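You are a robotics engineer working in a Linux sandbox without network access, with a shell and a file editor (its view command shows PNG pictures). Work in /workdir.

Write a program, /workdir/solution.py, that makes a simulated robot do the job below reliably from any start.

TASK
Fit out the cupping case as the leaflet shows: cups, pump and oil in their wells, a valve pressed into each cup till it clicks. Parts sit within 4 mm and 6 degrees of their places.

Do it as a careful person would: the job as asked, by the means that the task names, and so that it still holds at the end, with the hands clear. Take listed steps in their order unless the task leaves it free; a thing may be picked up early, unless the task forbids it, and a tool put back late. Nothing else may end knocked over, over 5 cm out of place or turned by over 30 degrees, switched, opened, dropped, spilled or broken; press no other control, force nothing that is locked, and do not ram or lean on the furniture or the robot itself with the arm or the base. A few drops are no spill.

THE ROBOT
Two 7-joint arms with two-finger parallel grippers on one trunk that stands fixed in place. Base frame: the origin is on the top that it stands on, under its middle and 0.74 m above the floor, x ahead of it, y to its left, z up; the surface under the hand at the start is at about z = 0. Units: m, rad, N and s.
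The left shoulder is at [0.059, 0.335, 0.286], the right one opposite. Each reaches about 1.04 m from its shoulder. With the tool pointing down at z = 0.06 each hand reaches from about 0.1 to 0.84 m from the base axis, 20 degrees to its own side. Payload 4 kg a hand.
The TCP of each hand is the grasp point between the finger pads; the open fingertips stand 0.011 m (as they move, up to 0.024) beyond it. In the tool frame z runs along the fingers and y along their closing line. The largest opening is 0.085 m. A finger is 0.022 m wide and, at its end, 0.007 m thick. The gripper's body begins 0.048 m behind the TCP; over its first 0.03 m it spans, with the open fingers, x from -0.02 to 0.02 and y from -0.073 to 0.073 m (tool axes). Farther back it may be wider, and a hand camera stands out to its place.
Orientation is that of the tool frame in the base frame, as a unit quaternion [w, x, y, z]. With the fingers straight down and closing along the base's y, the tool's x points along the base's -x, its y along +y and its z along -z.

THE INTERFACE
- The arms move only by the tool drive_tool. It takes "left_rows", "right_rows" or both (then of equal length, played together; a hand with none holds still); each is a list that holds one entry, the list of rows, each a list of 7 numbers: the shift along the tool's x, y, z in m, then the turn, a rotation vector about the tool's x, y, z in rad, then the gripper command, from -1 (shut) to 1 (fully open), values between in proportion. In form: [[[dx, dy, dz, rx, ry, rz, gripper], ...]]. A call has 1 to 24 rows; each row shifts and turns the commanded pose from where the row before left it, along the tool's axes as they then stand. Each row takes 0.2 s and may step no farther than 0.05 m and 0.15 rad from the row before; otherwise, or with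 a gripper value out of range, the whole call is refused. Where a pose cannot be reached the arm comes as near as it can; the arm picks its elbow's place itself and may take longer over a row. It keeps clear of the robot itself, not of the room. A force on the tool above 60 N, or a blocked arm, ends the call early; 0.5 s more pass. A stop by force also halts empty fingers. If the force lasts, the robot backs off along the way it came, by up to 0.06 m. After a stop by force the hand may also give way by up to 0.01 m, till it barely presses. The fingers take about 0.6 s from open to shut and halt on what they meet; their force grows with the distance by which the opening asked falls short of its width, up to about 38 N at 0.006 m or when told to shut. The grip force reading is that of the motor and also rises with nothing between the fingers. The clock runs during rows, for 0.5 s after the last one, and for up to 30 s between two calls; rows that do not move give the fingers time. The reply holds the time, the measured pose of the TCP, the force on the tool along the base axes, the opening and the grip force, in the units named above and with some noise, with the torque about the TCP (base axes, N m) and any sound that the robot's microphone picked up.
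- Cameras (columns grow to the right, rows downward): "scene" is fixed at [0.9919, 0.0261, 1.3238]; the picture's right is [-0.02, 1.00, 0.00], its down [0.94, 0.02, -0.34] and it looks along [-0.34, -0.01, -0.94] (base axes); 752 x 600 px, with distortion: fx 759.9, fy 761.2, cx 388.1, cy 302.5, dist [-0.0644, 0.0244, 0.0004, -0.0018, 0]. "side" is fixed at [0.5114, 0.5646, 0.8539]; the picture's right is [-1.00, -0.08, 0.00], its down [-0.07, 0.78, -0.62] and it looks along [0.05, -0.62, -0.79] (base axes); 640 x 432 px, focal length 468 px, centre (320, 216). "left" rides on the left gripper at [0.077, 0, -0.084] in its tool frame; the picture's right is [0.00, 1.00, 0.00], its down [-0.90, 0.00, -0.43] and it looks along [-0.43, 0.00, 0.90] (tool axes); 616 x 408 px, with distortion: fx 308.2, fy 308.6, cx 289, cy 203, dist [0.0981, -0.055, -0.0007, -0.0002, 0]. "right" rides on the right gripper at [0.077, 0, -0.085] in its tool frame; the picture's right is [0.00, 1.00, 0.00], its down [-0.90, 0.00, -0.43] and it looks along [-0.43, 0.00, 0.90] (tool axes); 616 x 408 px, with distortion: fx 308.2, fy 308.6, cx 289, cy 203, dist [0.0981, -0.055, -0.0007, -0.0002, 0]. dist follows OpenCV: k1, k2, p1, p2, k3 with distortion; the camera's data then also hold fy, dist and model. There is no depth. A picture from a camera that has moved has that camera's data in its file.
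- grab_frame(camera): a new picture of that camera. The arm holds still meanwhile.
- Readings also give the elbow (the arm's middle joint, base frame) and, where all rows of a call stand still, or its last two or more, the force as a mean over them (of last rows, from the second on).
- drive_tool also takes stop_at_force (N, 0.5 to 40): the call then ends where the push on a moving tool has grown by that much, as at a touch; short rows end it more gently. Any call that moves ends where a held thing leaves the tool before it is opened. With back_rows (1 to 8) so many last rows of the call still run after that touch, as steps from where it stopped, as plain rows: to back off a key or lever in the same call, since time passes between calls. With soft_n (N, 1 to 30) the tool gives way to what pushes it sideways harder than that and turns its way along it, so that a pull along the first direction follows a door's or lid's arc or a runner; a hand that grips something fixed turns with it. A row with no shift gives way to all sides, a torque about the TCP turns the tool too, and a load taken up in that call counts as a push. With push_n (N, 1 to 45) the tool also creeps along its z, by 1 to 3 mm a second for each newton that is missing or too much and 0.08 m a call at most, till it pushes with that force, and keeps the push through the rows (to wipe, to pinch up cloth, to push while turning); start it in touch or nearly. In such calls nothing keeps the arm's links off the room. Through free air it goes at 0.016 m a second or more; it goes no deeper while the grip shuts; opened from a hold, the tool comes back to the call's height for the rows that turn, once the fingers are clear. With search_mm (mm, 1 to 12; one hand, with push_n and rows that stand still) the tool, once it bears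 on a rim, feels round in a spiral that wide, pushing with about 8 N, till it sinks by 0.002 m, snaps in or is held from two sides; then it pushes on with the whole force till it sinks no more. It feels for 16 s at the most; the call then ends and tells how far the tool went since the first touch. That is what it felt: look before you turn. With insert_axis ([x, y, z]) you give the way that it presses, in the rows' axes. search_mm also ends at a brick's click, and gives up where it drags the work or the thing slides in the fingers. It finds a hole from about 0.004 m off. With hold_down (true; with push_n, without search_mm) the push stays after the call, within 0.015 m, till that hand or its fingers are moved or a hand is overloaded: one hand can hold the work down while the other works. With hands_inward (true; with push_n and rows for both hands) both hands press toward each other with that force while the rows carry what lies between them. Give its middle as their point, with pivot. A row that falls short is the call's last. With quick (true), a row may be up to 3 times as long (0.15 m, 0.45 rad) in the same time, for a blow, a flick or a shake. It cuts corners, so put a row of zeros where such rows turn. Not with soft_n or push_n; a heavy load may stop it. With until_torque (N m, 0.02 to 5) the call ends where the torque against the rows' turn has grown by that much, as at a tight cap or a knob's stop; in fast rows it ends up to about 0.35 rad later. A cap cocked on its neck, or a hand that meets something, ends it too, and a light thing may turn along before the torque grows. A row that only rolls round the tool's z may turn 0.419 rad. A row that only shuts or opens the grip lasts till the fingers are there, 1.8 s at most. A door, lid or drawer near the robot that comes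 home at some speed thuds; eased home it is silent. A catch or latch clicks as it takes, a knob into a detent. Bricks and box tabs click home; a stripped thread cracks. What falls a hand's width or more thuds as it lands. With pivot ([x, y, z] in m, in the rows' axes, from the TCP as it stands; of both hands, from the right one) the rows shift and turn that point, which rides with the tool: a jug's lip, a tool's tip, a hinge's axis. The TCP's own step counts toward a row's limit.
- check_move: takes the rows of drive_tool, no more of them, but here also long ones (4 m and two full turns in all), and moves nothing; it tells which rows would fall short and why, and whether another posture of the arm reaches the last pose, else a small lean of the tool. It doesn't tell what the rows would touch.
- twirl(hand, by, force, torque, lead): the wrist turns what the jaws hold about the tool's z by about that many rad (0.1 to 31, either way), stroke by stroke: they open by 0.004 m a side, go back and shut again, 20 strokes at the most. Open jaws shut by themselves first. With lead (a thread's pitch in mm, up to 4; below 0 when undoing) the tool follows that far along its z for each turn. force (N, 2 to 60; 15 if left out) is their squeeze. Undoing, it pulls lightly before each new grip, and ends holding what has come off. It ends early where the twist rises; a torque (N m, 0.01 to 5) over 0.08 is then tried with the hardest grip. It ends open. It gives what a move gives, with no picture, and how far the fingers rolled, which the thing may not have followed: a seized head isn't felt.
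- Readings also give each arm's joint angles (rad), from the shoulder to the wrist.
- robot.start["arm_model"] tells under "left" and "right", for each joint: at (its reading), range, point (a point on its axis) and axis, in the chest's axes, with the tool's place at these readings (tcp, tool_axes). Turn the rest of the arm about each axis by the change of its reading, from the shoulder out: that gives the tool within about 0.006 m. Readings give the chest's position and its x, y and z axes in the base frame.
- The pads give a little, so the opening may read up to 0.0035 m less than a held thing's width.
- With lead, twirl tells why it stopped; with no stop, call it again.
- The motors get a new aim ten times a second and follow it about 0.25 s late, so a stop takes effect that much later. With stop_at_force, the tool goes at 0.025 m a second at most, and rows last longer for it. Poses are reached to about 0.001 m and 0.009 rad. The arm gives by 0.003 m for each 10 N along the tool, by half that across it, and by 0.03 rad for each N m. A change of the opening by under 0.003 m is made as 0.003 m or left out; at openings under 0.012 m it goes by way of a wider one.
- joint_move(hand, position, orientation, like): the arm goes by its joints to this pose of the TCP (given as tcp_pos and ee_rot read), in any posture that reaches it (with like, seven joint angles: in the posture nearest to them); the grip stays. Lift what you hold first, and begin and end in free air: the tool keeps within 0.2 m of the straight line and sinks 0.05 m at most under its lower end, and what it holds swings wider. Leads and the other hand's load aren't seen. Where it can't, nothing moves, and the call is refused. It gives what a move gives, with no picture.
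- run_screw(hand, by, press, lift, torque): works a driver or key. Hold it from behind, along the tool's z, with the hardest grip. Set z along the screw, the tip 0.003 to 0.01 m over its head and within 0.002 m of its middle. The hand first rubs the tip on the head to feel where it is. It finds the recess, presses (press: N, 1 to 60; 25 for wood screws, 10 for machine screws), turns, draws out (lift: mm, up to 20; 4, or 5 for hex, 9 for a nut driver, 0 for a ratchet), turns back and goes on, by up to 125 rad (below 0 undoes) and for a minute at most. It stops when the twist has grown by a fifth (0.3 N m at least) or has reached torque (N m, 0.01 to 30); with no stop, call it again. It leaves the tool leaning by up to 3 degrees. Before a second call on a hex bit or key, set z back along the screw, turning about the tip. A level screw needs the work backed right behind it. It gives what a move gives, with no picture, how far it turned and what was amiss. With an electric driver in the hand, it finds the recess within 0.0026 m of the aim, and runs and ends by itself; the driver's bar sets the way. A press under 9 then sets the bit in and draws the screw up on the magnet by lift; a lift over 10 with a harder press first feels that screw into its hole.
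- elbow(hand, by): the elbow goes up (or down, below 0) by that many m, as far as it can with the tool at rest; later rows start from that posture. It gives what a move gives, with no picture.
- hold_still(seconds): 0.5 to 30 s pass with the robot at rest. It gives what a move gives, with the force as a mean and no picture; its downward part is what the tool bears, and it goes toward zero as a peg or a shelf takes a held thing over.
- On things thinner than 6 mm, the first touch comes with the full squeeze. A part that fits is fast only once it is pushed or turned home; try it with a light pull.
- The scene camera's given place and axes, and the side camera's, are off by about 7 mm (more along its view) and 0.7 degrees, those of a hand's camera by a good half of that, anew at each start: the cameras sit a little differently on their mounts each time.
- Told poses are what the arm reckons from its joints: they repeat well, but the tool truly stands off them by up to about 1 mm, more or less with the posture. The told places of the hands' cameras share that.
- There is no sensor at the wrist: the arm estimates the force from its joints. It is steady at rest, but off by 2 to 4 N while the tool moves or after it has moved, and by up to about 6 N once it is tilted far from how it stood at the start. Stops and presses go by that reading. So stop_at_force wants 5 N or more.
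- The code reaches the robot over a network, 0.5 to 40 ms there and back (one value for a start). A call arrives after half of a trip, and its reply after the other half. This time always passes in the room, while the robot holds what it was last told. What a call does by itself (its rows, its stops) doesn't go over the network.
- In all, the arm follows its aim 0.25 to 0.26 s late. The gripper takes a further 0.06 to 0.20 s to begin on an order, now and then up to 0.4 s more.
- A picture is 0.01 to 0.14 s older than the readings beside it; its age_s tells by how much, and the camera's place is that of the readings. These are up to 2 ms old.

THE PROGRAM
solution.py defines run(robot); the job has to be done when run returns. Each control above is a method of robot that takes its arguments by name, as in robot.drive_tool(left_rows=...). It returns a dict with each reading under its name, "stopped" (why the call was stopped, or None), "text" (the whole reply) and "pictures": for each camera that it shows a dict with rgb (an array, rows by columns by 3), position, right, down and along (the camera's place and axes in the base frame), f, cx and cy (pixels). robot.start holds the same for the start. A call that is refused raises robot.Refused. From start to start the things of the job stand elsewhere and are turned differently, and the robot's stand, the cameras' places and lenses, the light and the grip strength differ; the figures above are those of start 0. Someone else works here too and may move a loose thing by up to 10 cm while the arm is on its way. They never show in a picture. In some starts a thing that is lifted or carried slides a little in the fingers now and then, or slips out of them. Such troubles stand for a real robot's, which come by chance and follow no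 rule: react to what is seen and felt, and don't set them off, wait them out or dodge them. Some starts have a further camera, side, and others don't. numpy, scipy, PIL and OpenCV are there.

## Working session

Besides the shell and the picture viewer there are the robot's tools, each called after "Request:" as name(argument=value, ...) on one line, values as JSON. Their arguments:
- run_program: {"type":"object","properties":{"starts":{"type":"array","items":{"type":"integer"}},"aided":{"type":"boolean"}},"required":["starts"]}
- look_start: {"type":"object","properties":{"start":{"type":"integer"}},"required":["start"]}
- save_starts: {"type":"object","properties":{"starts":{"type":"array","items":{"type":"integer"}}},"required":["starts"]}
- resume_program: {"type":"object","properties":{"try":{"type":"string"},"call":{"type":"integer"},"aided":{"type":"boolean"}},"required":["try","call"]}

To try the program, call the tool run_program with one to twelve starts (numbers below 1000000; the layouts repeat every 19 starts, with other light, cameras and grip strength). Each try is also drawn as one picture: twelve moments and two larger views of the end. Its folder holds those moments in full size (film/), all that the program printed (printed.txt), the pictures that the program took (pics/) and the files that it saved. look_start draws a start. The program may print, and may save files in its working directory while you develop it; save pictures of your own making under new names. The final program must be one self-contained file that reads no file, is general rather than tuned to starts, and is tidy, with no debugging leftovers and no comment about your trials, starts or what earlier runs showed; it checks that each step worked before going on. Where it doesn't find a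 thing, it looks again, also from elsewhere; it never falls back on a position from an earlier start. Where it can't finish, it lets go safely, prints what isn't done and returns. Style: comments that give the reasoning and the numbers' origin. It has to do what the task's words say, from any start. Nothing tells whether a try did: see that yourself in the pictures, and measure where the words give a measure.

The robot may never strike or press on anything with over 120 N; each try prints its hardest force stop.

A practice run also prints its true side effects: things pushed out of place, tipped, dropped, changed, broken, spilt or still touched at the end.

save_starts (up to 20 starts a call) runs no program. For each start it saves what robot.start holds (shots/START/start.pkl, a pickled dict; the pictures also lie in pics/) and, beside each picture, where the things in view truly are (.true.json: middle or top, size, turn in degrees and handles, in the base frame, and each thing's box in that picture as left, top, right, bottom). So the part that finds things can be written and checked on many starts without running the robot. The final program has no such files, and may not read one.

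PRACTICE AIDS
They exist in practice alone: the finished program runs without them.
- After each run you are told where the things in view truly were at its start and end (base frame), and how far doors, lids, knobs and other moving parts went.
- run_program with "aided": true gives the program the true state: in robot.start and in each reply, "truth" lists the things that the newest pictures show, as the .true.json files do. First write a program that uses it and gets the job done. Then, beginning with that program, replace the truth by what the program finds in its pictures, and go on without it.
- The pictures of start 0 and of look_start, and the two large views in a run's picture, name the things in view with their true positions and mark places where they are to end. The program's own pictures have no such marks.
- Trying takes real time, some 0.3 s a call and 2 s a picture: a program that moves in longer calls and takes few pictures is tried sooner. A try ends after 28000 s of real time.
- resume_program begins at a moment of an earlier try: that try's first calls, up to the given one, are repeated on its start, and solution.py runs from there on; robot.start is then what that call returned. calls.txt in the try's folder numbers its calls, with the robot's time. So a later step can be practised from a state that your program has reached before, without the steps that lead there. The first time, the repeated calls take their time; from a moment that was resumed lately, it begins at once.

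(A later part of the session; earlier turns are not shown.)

```bash
cd /workdir; sed -n 830,1220p solution.py
```

```text
def box_points(low, high, step):
    """Points on the faces of a box."""
    axes = [np.linspace(a, b, int(np.ceil((b - a) / step)) + 1) for a, b in zip(low, high)]
    points = np.stack(np.meshgrid(*axes), -1).reshape(-1, 3)
    return points[((points == low) | (points == high)).any(1)]


# Palm and wrist, the camera's bracket and the boxes on either side, in the tool's frame.
HAND_BODY = np.vstack([box_points(low, high, 0.015) for low, high in (
    ((-0.020, -0.045, -0.078), (0.020, 0.045, -0.048)), ((-0.046, -0.046, -0.300), (0.046, 0.046, -0.078)),
    ((0.046, -0.030, -0.115), (0.100, 0.030, -0.066)), ((-0.072, -0.030, -0.125), (-0.046, 0.030, -0.068)),
    ((0.046, -0.048, -0.210), (0.090, 0.048, -0.130)))])


def hand_points(opening):
    """Points on the hand in the tool's frame. A finger thickens from its tip to its knuckle."""
    gap, tip = opening / 2, finger_tip(opening)
    stations = (0.0, 0.018, 0.045, 0.058, 0.085)
    outer = (gap + 0.0075, gap + 0.014, gap + 0.032, max(gap + 0.032, 0.05), max(gap + 0.032, 0.062))
    half_width = (0.011, 0.0135, 0.0195, 0.0195, 0.0195)
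    back, across, out = (a.ravel() for a in np.meshgrid(
        np.linspace(0, 0.085, 18), np.linspace(-1, 1, 5), np.linspace(0, 1, 4)))
    finger = np.c_[across * np.interp(back, stations, half_width),
                   gap + out * (np.interp(back, stations, outer) - gap), tip - back]
    return np.vstack([finger, finger * (1, -1, 1), HAND_BODY])


class Arm:
    UPPER, FORE, HAND = 0.4208, 0.3143, 0.309  # shoulder to elbow to wrist to TCP (arm model)
    WIDEST = 0.085
    STEP, TWIST = 0.035, 0.135                 # per row, safely inside the limits of drive_tool
    TOUCH = 6.0                                # N; the force reading alone wanders by up to 4

    def __init__(self, robot, name):
        self.robot, self.name = robot, name
        self.side = 1 if name == "left" else -1
        joints = robot.start["arm_model"][name]["point"]
        self.shoulder = robot.start["chest position"] + np.array([*joints[0][:2], joints[1][2]])
        self.mount = np.zeros(6)
        self.asked = self.WIDEST
        self.load = None    # the Part in the fingers, in the tool's frame
        self.sounds = []
        self.barred = []    # stances that the robot has said it can't get to
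        self.read(robot.start)
        self.adopt()

    def read(self, reply):
        w, x, y, z = reply[self.name + "_ee_rot"]
        self.pose = Pose(reply[self.name + "_tcp_pos"], Rotation.from_quat((x, y, z, w)).as_matrix())
        self.force = np.array(reply[self.name + "_force"])
        self.opening = reply[self.name + "_opening"]
        self.grip_force = reply[self.name + "_grasp_force"]
        self.joints = reply[self.name + "_joint angles"]
        self.elbow = np.array(reply[self.name + "_elbow"])
        if reply.get("heard"):
            self.sounds.append(str(reply["heard"]))

    def adopt(self):
        """Count further rows from the measured pose. (Rows chain from the commanded one, which
        the robot doesn't tell; so it is kept here.)"""
        self.command = self.pose
        wound = self.azimuth(self.pose.pos) - self.side * self.joints[6]
        heading = wound + wrap(bearing(self.pose.rot[:, 1]) + np.pi / 2 - wound)
        self.stance = Stance(self.pose.pos, heading, np.arcsin(self.pose.rot[2, 0]))

    def azimuth(self, pos):
        return bearing(pos - self.shoulder)

    def strain(self, stance):
        """0 for an easy stance, rising toward the joints' limits, infinite close to them.
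        The elbow is taken to stand straight up, as it must to clear the leaflet."""
        if any(apart(stance.pos, other.pos) < 0.015 and abs(stance.heading - other.heading) < 0.15
               and abs(stance.pitch - other.pitch) < 0.05 for other in self.barred):
            return np.inf
        pose = stance.pose
        reach = pose.pos - self.HAND * pose.axis - self.shoulder
        length, azimuth = np.linalg.norm(reach), bearing(reach)
        if not 0.258 < length < 0.722:   # the elbow folds to 0.243 and stretches to 0.735
            return np.inf
        lift = np.arcsin(reach[2] / length) + np.arccos(
            (self.UPPER ** 2 + length ** 2 - self.FORE ** 2) / (2 * self.UPPER * length))
        forearm = unit(reach - self.UPPER * (np.cos(lift) * level(azimuth) + np.sin(lift) * UP))
        hinge = unit(np.cross(forearm, pose.axis))
        bend = np.arccos(forearm @ pose.axis)
        roll = np.arccos(np.clip(hinge @ level(azimuth + np.pi / 2), -1, 1))
        wound = stance.heading - azimuth
        twist = wound + wrap(np.arctan2(np.cross(hinge, pose.rot[:, 1]) @ pose.axis, -hinge @ pose.rot[:, 1]) - wound)
        # Each measure with the value from which it counts and the one that it may not reach.
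        shares = [(value - easy) / (limit - easy) for value, easy, limit in (
            (length, 0.62, 0.722), (length, 0.30, 0.258), (bend, 1.7, 1.98), (bend, 0.4, 0.15),
            (roll, 0.5, 1.3), (abs(twist), 1.2, 2.6), (abs(azimuth), 1.6, 2.0))]
        return np.inf if max(shares) >= 1 else float(np.sum(np.maximum(shares, 0) ** 2))

    def rows(self, stances):
        """The rows that lead from the commanded pose through these stances, with the grip as asked."""
        poses = [self.command] + [stance.pose for stance in stances]
        steps = [a.inverse() @ b for a, b in zip(poses, poses[1:])]
        return [[*step.pos.tolist(), *Rotation.from_matrix(step.rot).as_rotvec().tolist(),
                 2 * self.asked / self.WIDEST - 1] for step in steps]

    def can_follow(self, stances):
        """Ask the robot, which keeps wider of its own body than this program's shapes tell."""
        some = [stances[int(k)] for k in np.linspace(0, len(stances) - 1, min(len(stances), 24)).round()]
        return "fall short" not in self.robot.check_move(**{self.name + "_rows": [self.rows(some)]})["text"]

    def drive(self, rows, **options):
        """Play up to 24 rows; tell whether they ran to their end."""
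        reply = self.robot.drive_tool(**{self.name + "_rows": [rows]}, **options)
        self.read(reply)
        return not reply["stopped"] and not any("out of reach" in key for key in reply)

    def follow(self, stances, step=STEP, **options):
        """Go through these stances in straight lines; tell whether the tool got to the last."""
        way, last = [], self.stance
        for stance in stances:
            count = int(np.ceil(max(np.linalg.norm(stance.pos - last.pos) / step, 1e-6,
                                    np.hypot(stance.heading - last.heading, stance.pitch - last.pitch) / self.TWIST)))
            way += [last.toward(stance, (k + 1) / count) for k in range(count)]
            last = stance
        for first in range(0, len(way), 24):
            batch = way[first:first + 24]
            if not self.drive(self.rows(batch), **options):
                self.adopt()
                return False
            self.command, self.stance = batch[-1].pose, batch[-1]
        return True

    def move(self, *stances, step=STEP):
        """A move through free air, on which nothing should happen."""
        arrived = self.follow(stances, step)
        if self.load and not self.holding():
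            raise Trouble(f"the {self.load.kind.name} slipped from the fingers")
        if not arrived:
            raise Trouble(f"the {self.name} arm was stopped on its way")
        # The arm misses each aim by up to 1 mm at random, so only a quarter of the miss is put
        # down to an error in the pose that the rows are counted from.
        miss = self.command.inverse() @ self.pose
        self.command = self.command @ Pose(miss.pos / 4, turn(Rotation.from_matrix(miss.rot).as_rotvec() / 4))

    def feel(self, stance, step=0.005):
        """Go slowly toward a stance and stop at a touch; tell whether there was one."""
        return not self.follow([stance], step, stop_at_force=self.TOUCH)

    def grip(self, opening):
        self.asked = float(np.clip(opening, 0, self.WIDEST))
        self.drive([[0.0] * 6 + [2 * self.asked / self.WIDEST - 1]] * 2)

    def holding(self):
        """A part keeps the fingers near its own width, and they press on it."""
        return abs(self.opening - self.load.kind.width) < 0.0035 and self.grip_force > 7

    def look(self):
        picture = self.robot.grab_frame(camera=self.name)["pictures"][self.name]
        return View(picture, self.pose, self.opening, self.mount)

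    def rest(self):
        """Out to its own side and high, where it hides nothing and is in nobody's way."""
        azimuth = 0.55 * self.side
        return Stance(self.shoulder * (1, 1, 0) + 0.40 * level(azimuth) + 0.38 * UP, azimuth)

    def unfold(self):
        """From the start posture, which may have the shoulder flipped over and the wrist wound up,
        go to rest with the elbow straight up. A joint move may sink by 0.05 m, so it begins well
        above the leaflet."""
        rest = self.rest()
        self.follow([self.stance.at_height(rest.pos[2])])
        x, y, z, w = Rotation.from_matrix(rest.pose.rot).as_quat()
        try:
            self.read(self.robot.joint_move(hand=self.name, position=rest.pos.tolist(), orientation=[w, x, y, z],
                                            like=[-0.55, 0.2, 0.0, 1.45, 0.0, 1.5, 0.0]))
            self.adopt()
        except self.robot.Refused:
            self.move(rest)
            self.read(self.robot.elbow(hand=self.name, by=0.2))


# ----------------------------------------------------------------------------------------------
# Choosing how to hold a part and which way to carry it
# ----------------------------------------------------------------------------------------------

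# Heights of the TCP at which the fingertips clear the tallest part, a valve on its cup, and at
# which they clear the leaflet.
LOOK_HEIGHT, HIGH = 0.125, 0.32


class Room:
    """What the hands have to keep clear of."""

    def __init__(self, arms):
        self.case = self.leaflet = None
        self.loose = []     # Parts that are yet to be seated, in the base frame
        self.spots = []     # places on a tray from which cups were taken, so known to be flat
        self.placed = []    # the seats that are filled
        # The posts under the two shoulders and the one under the robot's middle.
        self.posts = [arm.shoulder for arm in arms] + [np.array([0.0, 0.0, 1.0])]

    def in_case(self, seat):
        return Part(seat.kind, self.case @ seat.pose)

    def on_case(self, pose):
        return (np.abs(self.case.local(pose.pos)[:2]) < CASE_HALF).all()

    def parts(self):
        return self.loose + [self.in_case(seat) for seat in self.placed]

    def free_spots(self, kind, near):
        """Poses at which a part can be left for a while, turned like the pose that they should be near."""
        spots = sorted(self.spots, key=lambda spot: apart(spot, near.pos))
        spots += [] if kind is PUMP else [self.case.apply(SPARE)]   # the pump would roll off
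        return [Pose(spot + kind.radius * UP * near.lying, near.rot) for spot in spots
                if all(other.gaps(spot[None] + 0.01 * UP)[0] > kind.radius + 0.01 for other in self.parts())]

    def past(self, view, part, *more):
        """A view without the pixels in which other parts may hide this one. Cups are seen through."""
        return view.without(body for other in self.parts() + list(more) for body in other.bodies()
                            if other.kind not in CUPS and np.linalg.norm(other.pose.pos - part.pose.pos) > 0.008)

    def update(self, view):
        """Take the loose parts from a view, and keep those that it could not have shown."""
        posts = [np.vstack([circle((*post[:2], z), 0.052, 12)[0] for z in np.linspace(0, min(post[2], 0.3), 7)])
                 for post in self.posts]
        view = view.without([self.case.apply(CASE_BODY), self.leaflet.apply(LEAFLET_BODY), *posts]
                            + [body for seat in self.placed for body in self.in_case(seat).bodies()])
        found = find_parts(view)
        view = view.without(body for part in found for body in part.bodies())
        hidden = [part for part in self.loose if view.sees(np.vstack(part.bodies())).mean() < 0.9
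                  and all(apart(other.pose.pos, part.pose.pos) > other.kind.radius + part.kind.radius - 0.006
                          + 0.015 * (other.kind is part.kind) for other in found)]
        self.loose = found + hidden

    def clearance(self, points, parts, with_case=True):
        """The least distance of these points from anything. The leaflet's place is known less
        well than the rest, so it gets 1 cm more room."""
        low = points[points[:, 2] < 0.13]
        gaps = [leaflet_gaps(self.leaflet, points).min() - 0.01 if self.leaflet else 0.05]
        gaps += [corner_gap(np.hypot(*(points - post)[:, :2].T) - 0.046, points[:, 2] - post[2] - 0.05).min()
                 for post in self.posts if apart(post, points[0]) < 0.3]
        if len(low):
            gaps += [part.gaps(low).min() for part in parts if apart(part.pose.pos, low[0]) < 0.22]
            if with_case:
                gaps.append(case_gaps(self.case, low).min())
        return min(gaps)

    def route(self, arm, goal):
        """Stances that lead round the shoulder to the goal, no higher than it takes to be clear.
        The arm may also stretch or draw in early or late, to get round a post."""
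        start = arm.stance
        body = hand_points(max(arm.opening, arm.asked))
        if arm.load:
            body = np.vstack([body, np.vstack(arm.load.bodies())[::4], arm.load.pose.pos])
        first, last = (np.array([apart(s.pos, arm.shoulder), arm.azimuth(s.pos), s.pos[2], s.heading, s.pitch])
                       for s in (start, goal))
        share = np.linspace(0, 1, int(max(apart(start.pos, goal.pos) / 0.025, abs(last - first)[3:].max() / 0.13)) + 2)
        parts = self.parts()
        for floor, stretch in itertools.product(np.arange(min(first[2], last[2]), 0.385, 0.01),
                                                (share, share ** 3, 1 - (1 - share) ** 3)):
            steps = first + np.c_[stretch, share, share, share, share] * (last - first)
            way = [Stance(arm.shoulder + radius * level(azimuth), heading, pitch).at_height(max(z, floor))
                   for radius, azimuth, z, heading, pitch in steps]
            if all(self.clearance(stance.pose.apply(body), parts) > 0.01 for stance in way):
                return way + [goal]
        return None

    def vantage(self, arm, point, height, twist=0.0):
        """A stance from which the arm's camera looks at a point, as nearly over it as can be."""
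        body, parts = hand_points(arm.WIDEST), self.parts()
        shifts = grid(*[np.linspace(-0.18, 0.18, 13)] * 2, [0.0])
        for shift in shifts[np.argsort(np.linalg.norm(shifts, axis=1))]:
            stance = Stance(point + shift, arm.azimuth(point + shift) + twist).at_height(height)
            if arm.strain(stance) < 0.8 and (height >= HIGH or self.clearance(stance.pose.apply(body), parts) > 0.02):
                return stance
        return None


class Grip:
    """A way for an arm to hold a part."""
    ROOM = 0.007    # between each open finger and the part
    EASE = 0.003    # by how much each finger lets go

    def __init__(self, arm, part, pitch, tips, along=0.0, flipped=False):
        """The fingertips end at a height (tips) over the part's pose; on a lying part, some way
        along its axis and with the camera to either end. Pitched, their low corner keeps that height
        and the part is taken nearer to it, so that the pads cover as much of it."""
        stance = Stance(part.pose.pos, bearing(part.pose.axis) + np.pi * flipped, pitch)
        toward_low = min(0.005, 0.012 * abs(pitch))
        on_tips = np.array([-np.sign(pitch) * toward_low, 0.0, finger_tip(part.kind.width)])
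        height = tips + (0.011 - toward_low) * abs(np.sin(pitch))
        stance = stance.shifted(height * UP + along * part.pose.axis - stance.pose.rot @ on_tips)
        self.arm, self.kind, self.pitch = arm, part.kind, pitch
        self.load = Part(part.kind, stance.pose.inverse() @ part.pose)  # in the tool's frame
        self.relay = None   # where to leave the part, if this grip can't seat it

    def stance(self, pose, heading):
        """The tool's stance when the part is at this pose. Round a standing part it may have any
        heading; a lying one sets the heading but for whole turns."""
        x, y, z = self.load.pose.axis
        if pose.lying:
            stance = Stance(pose.pos, heading + wrap(bearing(pose.axis) + np.arctan2(y, x) - heading),
                            np.arctan(z / x) + np.sign(x) * np.arcsin(pose.axis[2]))
        else:
            stance = Stance(pose.pos, heading, np.arctan2(x, -z))
        return stance.shifted(-stance.pose.rot @ self.load.pose.pos)

    def best(self, room, pose, parts, placing, usual=None):
        """The cost of the cheapest stance round a part at this pose, and that stance. Strain on the
        arm costs, and so does less than 14 mm of room round the hand, twice what things may be off."""
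        body = hand_points(2 * (self.kind.radius + (self.EASE if placing else self.ROOM)))
        wide = body if placing else hand_points(self.arm.WIDEST)
        parts = [part for part in parts if apart(part.pose.pos, pose.pos) > 0.008]  # not a valve's own cup
        options = []
        for twist in [0.0] if pose.lying else np.linspace(-2.4, 2.4, 25):
            stance = self.stance(pose, self.arm.azimuth(pose.pos) + twist)
            strain = max(self.arm.strain(stance), self.arm.strain(stance.at_height(LOOK_HEIGHT)))
            options.append((strain + (0 if usual is None else 0.1 * abs(stance.heading - usual)), stance))
        least, chosen = np.inf, None
        for cost, stance in sorted(options, key=lambda option: option[0]):
            if cost >= least:
                break
            gap = min(room.clearance(stance.pose.apply(body), parts, with_case=not room.on_case(pose)),
                      room.clearance(stance.at_height(LOOK_HEIGHT).pose.apply(wide), []) - 0.011,
                      stance.pose.apply(HAND_BODY)[:, 2].min() - CASE_TOP)
            cost += 4 * max(0, 1 - gap / 0.014) ** 2 if gap > 0.001 else np.inf
            if cost < least:
                least, chosen = cost, stance
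        return least, chosen


def grips(room, arm, part):
    """The ways for an arm to hold a part, each with its cost. Upright fingers that reach well down
    its sides near its middle hold best; the other ways are for places that those can't get at."""
    kind = part.kind
    if kind is not PUMP:
        return [(3 * abs(pitch), Grip(arm, part, pitch, kind.tips))
                for pitch in (0.0, 0.12, 0.24, 0.36, -0.12, -0.24, -0.36, -0.46)]
    ways = []
    for along, pitch, flipped in itertools.product((0.0, 0.008, -0.012, 0.022, -0.024, 0.034, -0.036),
                                                   (0.0, 0.13, -0.13), (False, True)):
        # Fingers are 11 mm wide to each side, and keep 3 mm from the chocks or stay above them.
        between = CHOCKS[0] + 0.014 <= along <= CHOCKS[1] - 0.014
        ground = FOAM_TOP if room.on_case(part.pose) else 0.0 if between else TRAY_RIM
        tips = max(kind.tips, ground + 0.001 - part.pose.pos[2])
        cost = 5 * abs(pitch) + 20 * abs(along) + 400 * (tips - kind.tips)
        ways.append((cost, Grip(arm, part, pitch, tips, along, flipped)))
    return ways


def choose_grip(room, arms, busy, part, seat):
    """The grip that best suits both taking the part and seating it, and the stance for taking it.
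    If none suits both, it is one for bringing the part to a free spot, to be taken anew there.
    A valve is pressed only with upright fingers. Changing arms costs a little, so that one arm
    does a run of parts."""
    others = [other for other in room.parts() if other is not part]
    goal = room.case @ seat.pose
    ways = sorted(((cost + 0.5 * (arm is not busy), grip) for arm in arms for cost, grip in grips(room, arm, part)),
                  key=lambda way: way[0])
    for relay in [None] + room.free_spots(part.kind, goal):
        least, chosen = np.inf, None
        for cost, grip in ways:
            if cost < least and (relay or part.kind is not VALVE or grip.pitch == 0):
                taking, stance = grip.best(room, part.pose, others, False)
                if cost + taking < least:
                    cost += taking + grip.best(room, relay or goal, others, True)[0]
                    if cost < least:
                        least, chosen, grip.relay = cost, (grip, stance), relay
        if chosen:
            return chosen
    return None, None


def choose_part(room, arms, seat):
    """The loose part for a seat. Parts and seats of a kind are paired so that each pair lies
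    within one arm's easy reach."""
    def strain(arm, pos):
        return arm.strain(Stance(pos, arm.azimuth(pos)).at_height(0.1))

    parts = [part for part in room.loose if part.kind is seat.kind]
    later = [other for other in SEATS[SEATS.index(seat):] if other.kind is seat.kind and other not in room.placed]
    costs = [[min(9, *(strain(arm, part.pose.pos) + strain(arm, room.in_case(other).pose.pos) for arm in arms))
              for part in parts] for other in later[:len(parts)]]
    return parts[linear_sum_assignment(costs)[1][0]]


# ----------------------------------------------------------------------------------------------
# The job
# ----------------------------------------------------------------------------------------------

class Job:
    # Where to aim on each further go at a well or a neck, along the tool's x and y: about one
    # play's width to each side. Along x the held part's place is known least well.
    NUDGES = PLAY * np.array([(0, 0), (0, 0), (1, 0), (-1, 0), (0, 1), (0, -1), (2, 0), (-2, 0)])
```

```bash
cd /workdir; sed -n 1220,1620p solution.py
```

```text
    NUDGES = PLAY * np.array([(0, 0), (0, 0), (1, 0), (-1, 0), (0, 1), (0, -1), (2, 0), (-2, 0)])

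    def __init__(self, robot):
        self.robot = robot
        self.arms = [Arm(robot, "right"), Arm(robot, "left")]
        self.room = Room(self.arms)
        self.busy = None                # the one arm that is away from its rest
        self.scene_mount = np.zeros(6)
        self.sweeps = 6                 # how often the whole table may still be searched
        self.grip = None                # how the part in hand is held
        self.origin = None              # the pose at which it was taken
        self.gripped = None             # that Part in the tool's frame, as the fingers closed on it

    # ---- Looking ----

    def use(self, arm):
        """Make this the arm that is out, after the other has gone back to its rest."""
        if self.busy not in (None, arm) and not self.go(self.busy, self.busy.rest()):
            raise Trouble(f"the {self.busy.name} arm finds no way to its rest")
        self.busy = arm

    def go(self, arm, stance, *beyond):
        """Move to a stance, unless there is no way to it and on to those beyond; tell which."""
        self.use(arm)
        if arm.load is None and arm.asked < arm.WIDEST:
            arm.grip(arm.WIDEST)
        way = self.room.route(arm, stance)
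        if way is None or not arm.can_follow(way + list(beyond)):
            return False
        arm.move(*way)
        return True

    def scene(self):
        """The fixed camera's view, with the arms out of its way."""
        self.use(None)
        return View(self.robot.grab_frame(camera="scene")["pictures"]["scene"], mount=self.scene_mount)

    def look_at(self, point, height, twist=0.0, arms=None):
        """A hand's view of a point, or None. The nearer arm looks, or the one that is out already."""
        for arm in arms or sorted(self.arms, key=lambda arm: apart(arm.shoulder, point) - 0.2 * (arm is self.busy)):
            for _ in range(4):
                stance = self.room.vantage(arm, point, height, twist)
                if stance is None:
                    break
                if self.go(arm, stance):
                    return arm.look()
                arm.barred.append(stance)
        return None

    def sweep(self):
        """Views of the table: the scene camera's, then the hands' from above everything."""
        yield self.scene()
        self.sweeps -= 1
        for arm in self.arms if self.sweeps >= 0 else []:
            for reach, azimuth in ((0.35, 0.2), (0.35, -0.5), (0.35, -1.2), (0.55, -0.8), (0.55, -0.3), (0.55, 0.2)):
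                azimuth *= arm.side
                if self.go(arm, Stance(arm.shoulder + reach * level(azimuth), azimuth).at_height(HIGH)):
                    yield arm.look()

    def locate(self, find, name, *views):
        """What a finder makes of the first view that leaves no doubt: in plain sight a thing rates
        over 0.7, other things up to 0.5."""
        for view in filter(None, itertools.chain(views, self.sweep())):
            pose, sure = find(view)
            if sure > 0.6:
                return pose
        raise Trouble(f"the {name} is not to be seen")

    def prepare(self):
        """Find the case, the leaflet and the parts. The empty case serves as the pattern on which
        each camera is set right."""
        room = self.room
        for arm in self.arms:
            arm.unfold()
        scene = self.scene()
        room.case = from_afar = self.locate(find_case, "case", scene)

        def align_scene():
            if apart(room.case.pos, from_afar.pos) < 0.04:   # else it was moved meanwhile
                self.scene_mount[:3] = room.case.pos - from_afar.pos
                scene.remount(self.scene_mount)

        for arm in self.arms[::-1]:
            for _ in range(3):
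                views = [self.look_at(room.case.pos, HIGH, arms=[arm])]
                room.case = self.locate(find_case, "case", views[0])
                if room.leaflet is None:
                    align_scene()
                    room.leaflet = self.locate(find_leaflet, "leaflet", scene, views[0])
                if leaflet_gaps(room.leaflet, room.case.apply([seat.pose.pos for seat in SEATS])).min() < 0.01:
                    raise Trouble("the leaflet stands over the case")
                # Only views at several twists and heights tell the camera's errors from the case's place.
                for height, twist, end in ((0.2, -1.6, 1), (0.13, -0.5, -1), (0.2, 0.5, 1), (0.15, 1.6, -1)):
                    views.append(self.look_at(room.case.apply((0.06 * end, 0, 0)), height, twist, [arm]))
                mount, case, share = calibrate(list(filter(None, views)), room.case)
                if share > 0.7:
                    arm.mount, room.case = mount, case
                    break
            else:
                raise Trouble(f"the {arm.name} camera's pictures of the case don't agree")
        align_scene()
        room.update(scene)

    def seek(self, kind):
        """Look until a loose part of this kind is known. From afar one cup can pass for another,
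        so the others are looked at first."""
        room = self.room

        def views():
            yield self.scene()
            for part in [part for part in room.loose if part.kind in CUPS and kind in CUPS]:
                yield self.look_at(part.pose.pos, 0.16)
            yield from self.sweep()

        more = filter(None, views())
        while not any(part.kind is kind for part in room.loose):
            view = next(more, None)
            if view is None:
                raise Trouble(f"no {kind.name} is to be seen")
            room.update(view)

    def refind_case(self, arm):
        """Look for the case from above, in case it has been moved."""
        room = self.room
        view = self.look_at(room.case.pos, HIGH, arms=[arm])
        if view:
            view = view.without(Part(arm.load.kind, arm.pose @ arm.load.pose).bodies())
            room.case = trace_case(view, room.case, room.placed) or room.case

    # ---- Taking ----

    def approach(self, seat):
        """Bring an arm over a part for this seat, and see that the part is still there."""
        room, kind, looks = self.room, seat.kind, 0
        while looks < 6:
            self.seek(kind)
            part = choose_part(room, self.arms, seat)
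            grip, stance = choose_grip(room, self.arms, self.busy, part, seat)
            if grip and not self.go(grip.arm, stance.at_height(LOOK_HEIGHT), stance):
                grip.arm.barred.append(stance)
                looks += 0.1    # asking the robot takes far less time than a look
                continue
            # If no grip suits, what stands in the way may have been seen amiss from afar.
            view = grip.arm.look() if grip else self.look_at(part.pose.pos, 0.16)
            looks += 1
            if not room.on_case(part.pose):     # update() doesn't search the case
                room.loose.remove(part)
            if view:
                room.update(view)
            for seen in room.loose if grip else []:
                same = apart(seen.pose.pos, part.pose.pos) < 0.02 and seen.pose.axis @ part.pose.axis > 0.97
                if seen.kind is kind and same:
                    stance = grip.best(room, seen.pose, room.parts(), False, grip.arm.stance.heading)[1]
                    if stance and grip.arm.can_follow([stance.at_height(LOOK_HEIGHT), stance]):
                        return seen, grip, stance, view
                    grip.arm.barred += [stance] if stance else []
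        raise Trouble(f"the {kind.name} can't be got at")

    def take(self, seat):
        """Grip a part for this seat and lift it. It is measured anew just over it and with the open
        fingers round it, since it may be moved till the last moment."""
        room, kind = self.room, seat.kind
        part, grip, stance, first = self.approach(seat)
        arm, on_case = grip.arm, room.on_case(part.pose)
        room.loose.remove(part)     # if this fails, the next look tells where it is

        def measure(*views):
            pose = fit_part([room.past(view, part) for view in views], part, "seated" if on_case else "loose")
            if pose is None or apart(pose.pos, part.pose.pos) > 0.005:
                raise Trouble(f"the {kind.name} is no longer under the hand")
            part.pose = pose
            return grip.stance(pose, stance.heading)

        arm.grip(2 * (kind.radius + grip.ROOM))
        above = stance.shifted(((kind.radius if part.pose.lying else kind.top) - kind.tips + 0.012) * UP)
        arm.move(above.at_height(max(LOOK_HEIGHT, above.pos[2])), above)
        if arm.feel(measure(first, arm.look())):
            raise Trouble(f"the fingers met something on their way down to the {kind.name}")
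        arm.move(measure(first, arm.look()))
        arm.grip(kind.width - kind.squeeze)
        grip.load.pose.pos = arm.pose.local(part.pose.pos) * (1, 0, 1)  # the fingers centre it
        arm.load = grip.load
        self.grip, self.origin, self.gripped = grip, part.pose, Part(kind, arm.load.pose)
        if not arm.holding():
            raise Trouble(f"the fingers did not close on the {kind.name}")
        if kind in CUPS and abs(part.pose.pos[2] - TRAY_TOP) < 0.002:
            room.spots.append(np.array([*part.pose.pos[:2], TRAY_TOP]))
        arm.move(arm.stance.shifted(0.03 * UP), step=0.015)
        self.check_hold(arm.look(), on_case)

    def check_hold(self, view, over_case, strict=True):
        """Measure how the part lies in the fingers. A valve is pushed by the fingertips, which set it
        along the tool, so of one that is held well only the tip counts."""
        load = self.grip.load
        pose, slide = fit_held(view, self.gripped, "held" if over_case else "loose")
        firm = slide < load.kind.slack
        load.pose = Pose(pose.pos, self.gripped.pose.rot) if firm and load.kind is VALVE else pose
        if strict and not firm:
            raise Trouble(f"the {load.kind.name} has slid in the fingers")

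    # ---- Setting down ----

    def hover(self, goal, height):
        """Bring the held part over a goal; tell whether there was a way."""
        room, arm = self.room, self.grip.arm
        for _ in range(25):
            stance = self.grip.best(room, goal, room.parts(), True, arm.stance.heading)[1]
            if stance is None:
                break
            if self.go(arm, stance.shifted(height * UP), stance):
                return True
            arm.barred.append(stance)
        return False

    def line_up(self, seat, height):
        """Hover over a seat and measure the part and the seat in one picture, so that errors of
        the camera and of the arm cancel. Gives the stance at which the part is home."""
        room, arm, kind = self.room, self.grip.arm, seat.kind
        for _ in range(3):
            expected = room.case @ seat.pose
            beside = room.case @ Pose((0, -0.032, 0)) @ seat.pose    # the pump would hide its slot
            if not (kind is PUMP and self.hover(beside, height) or self.hover(expected, height)):
                raise Trouble(f"the {kind.name}'s place is out of reach")
            view = arm.look()
            self.check_hold(view, True)
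            held, goal = Part(kind, arm.pose @ arm.load.pose), None
            if kind is VALVE:
                cup = room.in_case(SEATS[SEATS.index(seat) - len(CUP_WELLS)])
                foot = fit_part([room.past(view, cup, held)], cup, "seated")
                goal = foot and Pose(foot.apply((0, 0, cup.kind.top - STEM)))
            else:
                case = fit_case(view, room.case, room.parts() + [held])
                if case:
                    room.case, goal = case, case @ seat.pose
            if goal is None:
                self.refind_case(arm)
            elif apart(goal.pos, expected.pos) < 0.006:
                return self.grip.stance(goal, arm.stance.heading)
        raise Trouble(f"the {kind.name}'s place is not to be seen")

    def lower(self, arm, target, ground=FOAM_TOP):
        """Lower the held part till it bears, or till the fingertips reach the ground beside it, as
        they do when the pump is half way down its slot. Tell whether it got that far."""
        lowest = ground + finger_tip(arm.opening) + 0.001
        arm.feel(target.at_height(max(target.pos[2] - 0.0015, lowest)), 0.003)
        return arm.pose.pos[2] < max(target.pos[2], lowest) + 0.003

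    def press(self, arm, target):
        """Push a valve down its cup's neck; tell whether it clicked.

        The arm gives 0.7 mm for each newton, and outward by 0.3 of that, so the aim leads it
        inward; it also yields to side forces. The click comes at 10 to 30 N and may leave the
        valve askew; a push of 35 N with the fingertips on its shoulder then sets it straight.
        """
        arm.sounds.clear()
        idle, inward, yielded = arm.force, -level(arm.azimuth(target.pos)), np.zeros(3)
        touch = None
        for depth in np.arange(-0.005, 0.046, 0.005):
            give = max(0.0, arm.pose.pos[2] - arm.stance.pos[2]) + 0.003 * (depth > -0.004)
            arm.follow([target.shifted(-depth * UP + 0.3 * give * inward + yielded)], 0.0025)
            push, height = arm.force - idle, arm.pose.pos[2] - target.pos[2]
            if touch is None and push[2] > 2.5:
                touch = push[2], height
            # A stem in the neck sinks by at least 0.15 mm a newton, one on the rim not at all.
            on_rim = touch and push[2] > touch[0] + 11 and touch[1] - height < 0.0007
            if push[2] > 35 if arm.sounds else push[2] > 46 or on_rim:
                break
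            yielded += 0.0003 * push * (1, 1, 0)
        arm.follow([Stance(arm.pose.pos, target.heading, target.pitch).shifted(0.001 * UP)], 0.008)
        return bool(arm.sounds)

    def let_go(self, arm):
        """Open the fingers just clear of the part and rise."""
        if arm.load:
            arm.grip(max(arm.opening, 2 * arm.load.kind.radius) + 2 * Grip.EASE)
            arm.load = None
        arm.move(arm.stance.at_height(max(LOOK_HEIGHT, min(arm.stance.pos[2] + 0.03, HIGH))), step=0.02)
        arm.grip(arm.WIDEST)

    def set_down(self, pose):
        """Leave the held part at a free place; tell whether there was a way to it."""
        arm, on_case = self.grip.arm, self.room.on_case(pose)
        if not self.hover(pose, 0.025):
            return False
        self.check_hold(arm.look(), on_case, strict=False)
        target = self.grip.stance(pose, arm.stance.heading)
        arm.move(target.shifted(0.012 * UP))
        self.lower(arm, target, FOAM_TOP if on_case else 0.0)
        self.room.loose.append(Part(arm.load.kind, pose))
        self.let_go(arm)
        return True

    def put(self, seat):
        """Seat the held part. If it meets the rim, it is lifted and lined up again."""
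        arm, kind = self.grip.arm, seat.kind
        rim = STEM if kind is VALVE else FOAM_TOP - WELL_FLOOR
        for misses, nudge in enumerate(self.NUDGES):
            if misses == 2:     # before aiming beside the place, make sure that it is the place
                self.refind_case(arm)
            target = self.line_up(seat, rim + 0.012)
            target = target.shifted(target.pose.rot[:, :2] @ nudge)
            arm.move(target.shifted((rim + 0.003) * UP))
            if (self.press if kind is VALVE else self.lower)(arm, target):
                self.let_go(arm)
                self.room.placed.append(seat)
                return self.inspect([seat], arm.look())
            arm.move(target.shifted((rim + 0.012) * UP), step=0.01)
        raise Trouble(f"the {kind.name} does not go home")

    # ---- Checking and recovering ----

    def inspect(self, seats, *views):
        """Count these seats as empty again unless one of several views shows the part in its place.
        A part that is seen close by counts as loose."""
        room, looks, seen = self.room, [], {}
        middle = np.mean([seat.pose.pos for seat in seats], 0)
        more = (self.look_at(room.case.apply(middle), height, twist)
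                for height, twist in ((0.2, 0.0), (0.16, 1.2), (0.16, -1.2), (0.22, 0.6)))
        for view in filter(None, itertools.chain(views, more)):
            case = fit_case(view, room.case, room.parts()) or room.case
            looks = [look.carried(case @ room.case.inverse()) for look in looks] + [view]
            room.case = case
            for seat in list(seats):
                part = room.in_case(seat)
                if seat.kind is PUMP:
                    pose = fit_pump([room.past(look, part) for look in looks], part) if len(looks) > 2 else None
                else:
                    pose = fit_part([room.past(view, part)], part, "seated")
                # The fit is good to about 2 mm; a pump with one end on the foam lies 4 mm high.
                if pose and apart(pose.pos, part.pose.pos) < 0.0035 and pose.pos[2] < part.pose.pos[2] + 0.0025:
                    seats = [other for other in seats if other is not seat]
                elif pose:
                    seen[seat] = Part(seat.kind, pose)
            if not seats:
                return
        room.placed = [seat for seat in room.placed if seat not in seats]
        room.loose += [seen[seat] for seat in seats if seat in seen and seat.kind is not VALVE]

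    def recover(self):
        """Get the hand empty and clear, and see how things stand now. A part that is still held goes
        back where it was taken, a valve rather to a flat spot than into its narrow hole."""
        arm = self.busy
        if arm is None:
            return
        if arm.load and arm.holding():
            spots = self.room.free_spots(arm.load.kind, self.origin)
            spots.insert(len(spots) if arm.load.kind is VALVE else 0, self.origin)
            try:
                arm.move(arm.stance.shifted(0.015 * UP))
                any(map(self.set_down, spots))
            except Trouble as trouble:
                print(f"Could not put it back: {trouble}.")
            if arm.load and arm.holding():  # at the least, it is not to fall
                arm.feel(arm.stance.at_height(0.03))
        self.let_go(arm)
        self.room.update(arm.look())

    def fill(self, seat):
        """Bring a part to a seat, by way of a free spot if no one grip suits both places."""
        for _ in range(8):
            try:
                self.take(seat)
                if not self.grip.relay:
                    self.put(seat)
                elif not self.set_down(self.grip.relay):
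                    raise Trouble("the free spot is out of reach")
                if seat in self.room.placed:
                    return
            except Trouble as trouble:
                print(f"Retrying: {trouble}.")
                self.recover()
        raise Trouble(f"the {seat.kind.name} could not be brought to its place")

    def run(self):
        """Fill the seats in order, then look over the whole and make good what is amiss."""
        self.prepare()
        for _ in range(3):
            for seat in SEATS:
                if seat not in self.room.placed:
                    self.fill(seat)
            self.inspect(SEATS[len(CUP_WELLS):])    # a valve in its place vouches for its cup
            if len(self.room.placed) == len(SEATS):
                return

    def withdraw(self):
        """Leave the hands open and away from everything."""
        if self.busy and (self.busy.load or self.busy.stance.pos[2] < LOOK_HEIGHT):
            self.recover()
        self.use(None)


def run(robot):
    job = Job(robot)
    for step in (job.run, job.withdraw):
        try:
            step()
        except (Trouble, robot.Refused) as trouble:
            print(f"Stopped: {trouble}.")
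    missing = [seat.kind.name for seat in SEATS if seat not in job.room.placed]
    print("Not in place: " + ", ".join(missing) if missing else "The case is fitted out.")
```

Request:
look_start(start=155)

```text
clock: 0.0
left_tcp_pos: [0.4305, 0.1594, 0.3532]
left_ee_rot: [-0.001, -0.001, 1.0, -0.001]
left_force: [0.0, 0.0, 0.0]
left_ft_torque: [0.0, 0.0, 0.0]
left_opening: 0.0853
left_grasp_force: 0.0
left_joint angles: [-0.024, 0.284, -0.618, 1.431, 0.162, 1.478, 2.552]
left_elbow: [0.174, 0.3391, 0.6909]
right_tcp_pos: [0.4402, -0.1335, 0.3317]
right_ee_rot: [0.001, -0.001, 1.0, 0.0]
right_force: [0.0, 0.0, 0.0]
right_ft_torque: [0.0, 0.0, 0.0]
right_opening: 0.0853
right_grasp_force: 0.1
right_joint angles: [0.002, 0.356, -0.684, 1.428, 0.225, 1.436, 2.456]
right_elbow: [0.203, -0.3362, 0.682]
chest position: [-0.0, 0.0001, 0.2859]
chest axes: [[1.0, 0.0004, 0.0], [-0.0004, 1.0, 0.0], [0.0, 0.0, 1.0]]
pictures: runs/032_start155/pics/000_scene.png, runs/032_start155/pics/000_right.png, runs/032_start155/pics/000_left.png, runs/032_start155/pics/000_side.png
```

View /workdir/runs/031_start158/film.png

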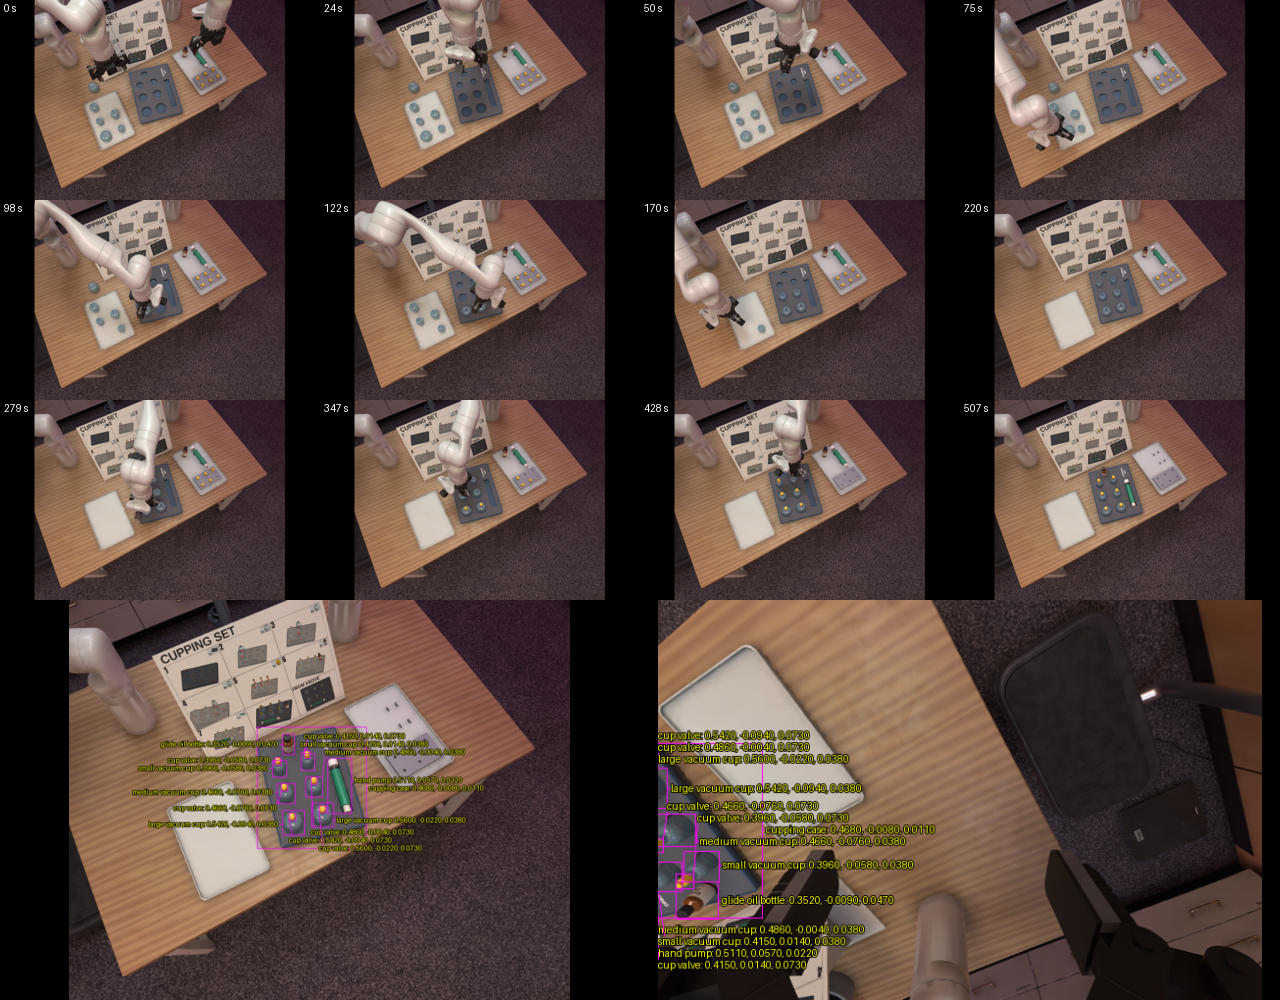

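View /workdir/runs/032_start155/pics/000_scene.png

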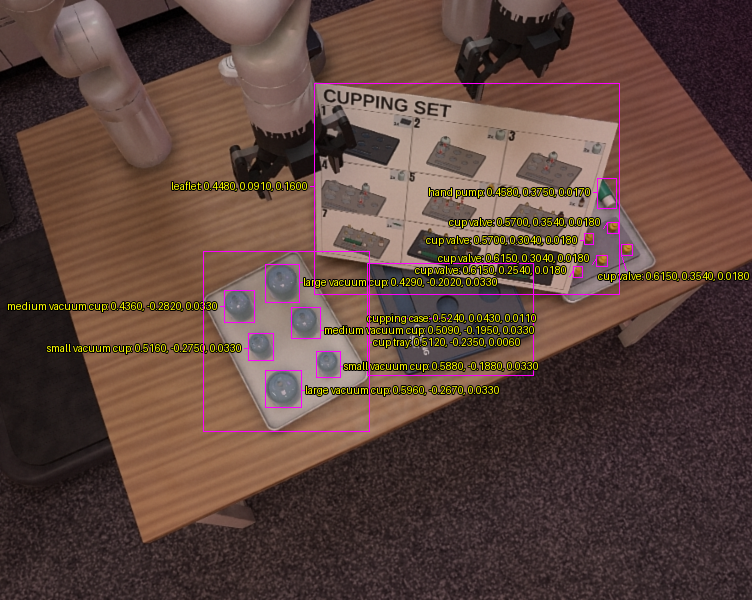

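View /workdir/runs/032_start155/pics/000_side.png

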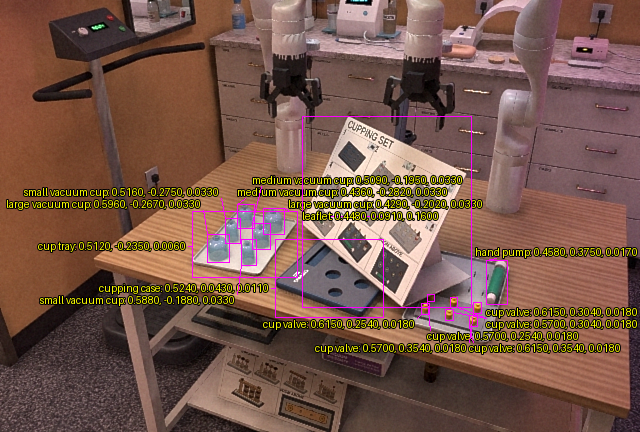

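View /workdir/runs/032_start155/pics/000_left.png

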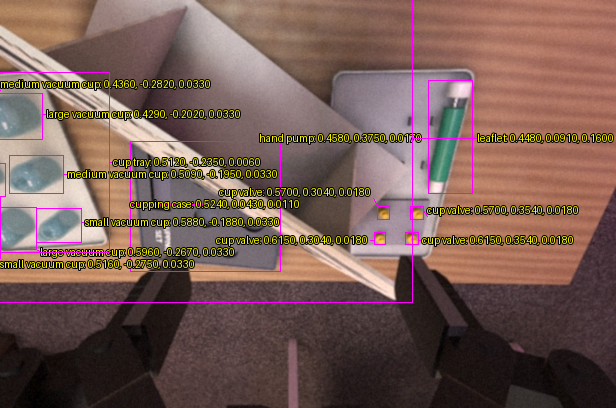

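View /workdir/runs/032_start155/pics/000_right.png

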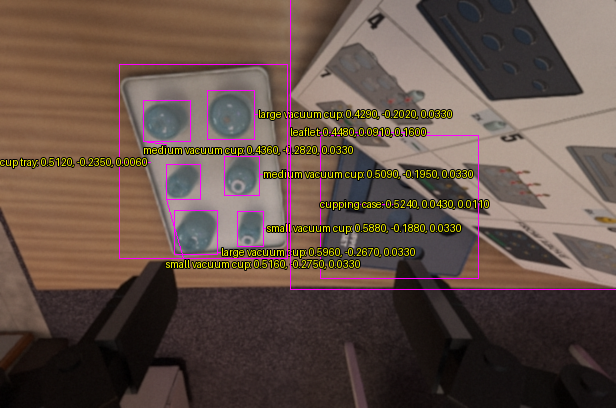

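```bash
cd /workdir; head -5 runs/031_start158/calls.txt | cut -c1-300; echo; awk '{print}' runs/031_start158/calls.txt | cut -c1-110 | sed -n 195,290p
```

```text
1 1.2 s drive_tool
2 9.0 s joint_move
3 10.2 s drive_tool
4 17.9 s joint_move
5 17.9 s grab_frame

195 242.9 s check_move
196 244.0 s drive_tool
197 244.0 s grab_frame
198 249.7 s check_move
199 250.8 s drive_tool
200 250.8 s grab_frame
201 256.4 s check_move
202 257.6 s drive_tool
203 257.6 s grab_frame
204 260.6 s drive_tool
205 261.5 s drive_tool
206 261.5 s grab_frame
207 262.9 s check_move
208 265.2 s drive_tool
209 265.3 s grab_frame
210 267.2 s check_move
211 268.8 s drive_tool
212 269.9 s drive_tool
213 269.9 s grab_frame
214 271.3 s drive_tool
215 271.3 s grab_frame
216 272.1 s drive_tool
217 273.2 s drive_tool
218 274.1 s drive_tool
219 274.1 s grab_frame
220 274.2 s check_move
221 278.8 s drive_tool
222 278.8 s grab_frame
223 279.6 s drive_tool
224 280.5 s drive_tool
225 281.6 s drive_tool
226 282.7 s drive_tool
227 283.9 s drive_tool
228 285.0 s drive_tool
229 286.1 s drive_tool
230 287.2 s drive_tool
231 288.4 s drive_tool
232 289.7 s drive_tool
233 291.0 s drive_tool
234 291.9 s drive_tool
235 293.4 s drive_tool
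236 293.5 s grab_frame
237 293.6 s check_move
238 298.2 s drive_tool
239 298.2 s grab_frame
240 299.6 s check_move
241 301.2 s drive_tool
242 302.3 s drive_tool
243 302.3 s grab_frame
244 303.7 s drive_tool
245 303.7 s grab_frame
246 304.5 s drive_tool
247 305.8 s drive_tool
248 306.7 s drive_tool
249 306.7 s grab_frame
250 306.8 s check_move
251 310.7 s drive_tool
252 310.8 s grab_frame
253 311.5 s drive_tool
254 312.7 s drive_tool
255 313.8 s drive_tool
256 314.9 s drive_tool
257 316.0 s drive_tool
258 317.2 s drive_tool
259 318.3 s drive_tool
260 319.4 s drive_tool
261 320.5 s drive_tool
262 321.9 s drive_tool
263 323.0 s drive_tool
264 323.9 s drive_tool
265 325.4 s drive_tool
266 325.5 s grab_frame
267 325.6 s check_move
268 329.1 s drive_tool
269 329.2 s grab_frame
270 330.9 s check_move
271 332.4 s drive_tool
272 333.6 s drive_tool
273 333.6 s grab_frame
274 335.0 s drive_tool
275 335.0 s grab_frame
276 335.8 s drive_tool
277 336.9 s drive_tool
278 338.0 s drive_tool
279 338.0 s grab_frame
280 338.1 s check_move
281 342.1 s drive_tool
282 342.1 s grab_frame
283 342.8 s drive_tool
284 343.8 s drive_tool
285 344.9 s drive_tool
286 346.0 s drive_tool
287 347.1 s drive_tool
288 348.3 s drive_tool
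289 349.4 s drive_tool
290 350.5 s drive_tool
```

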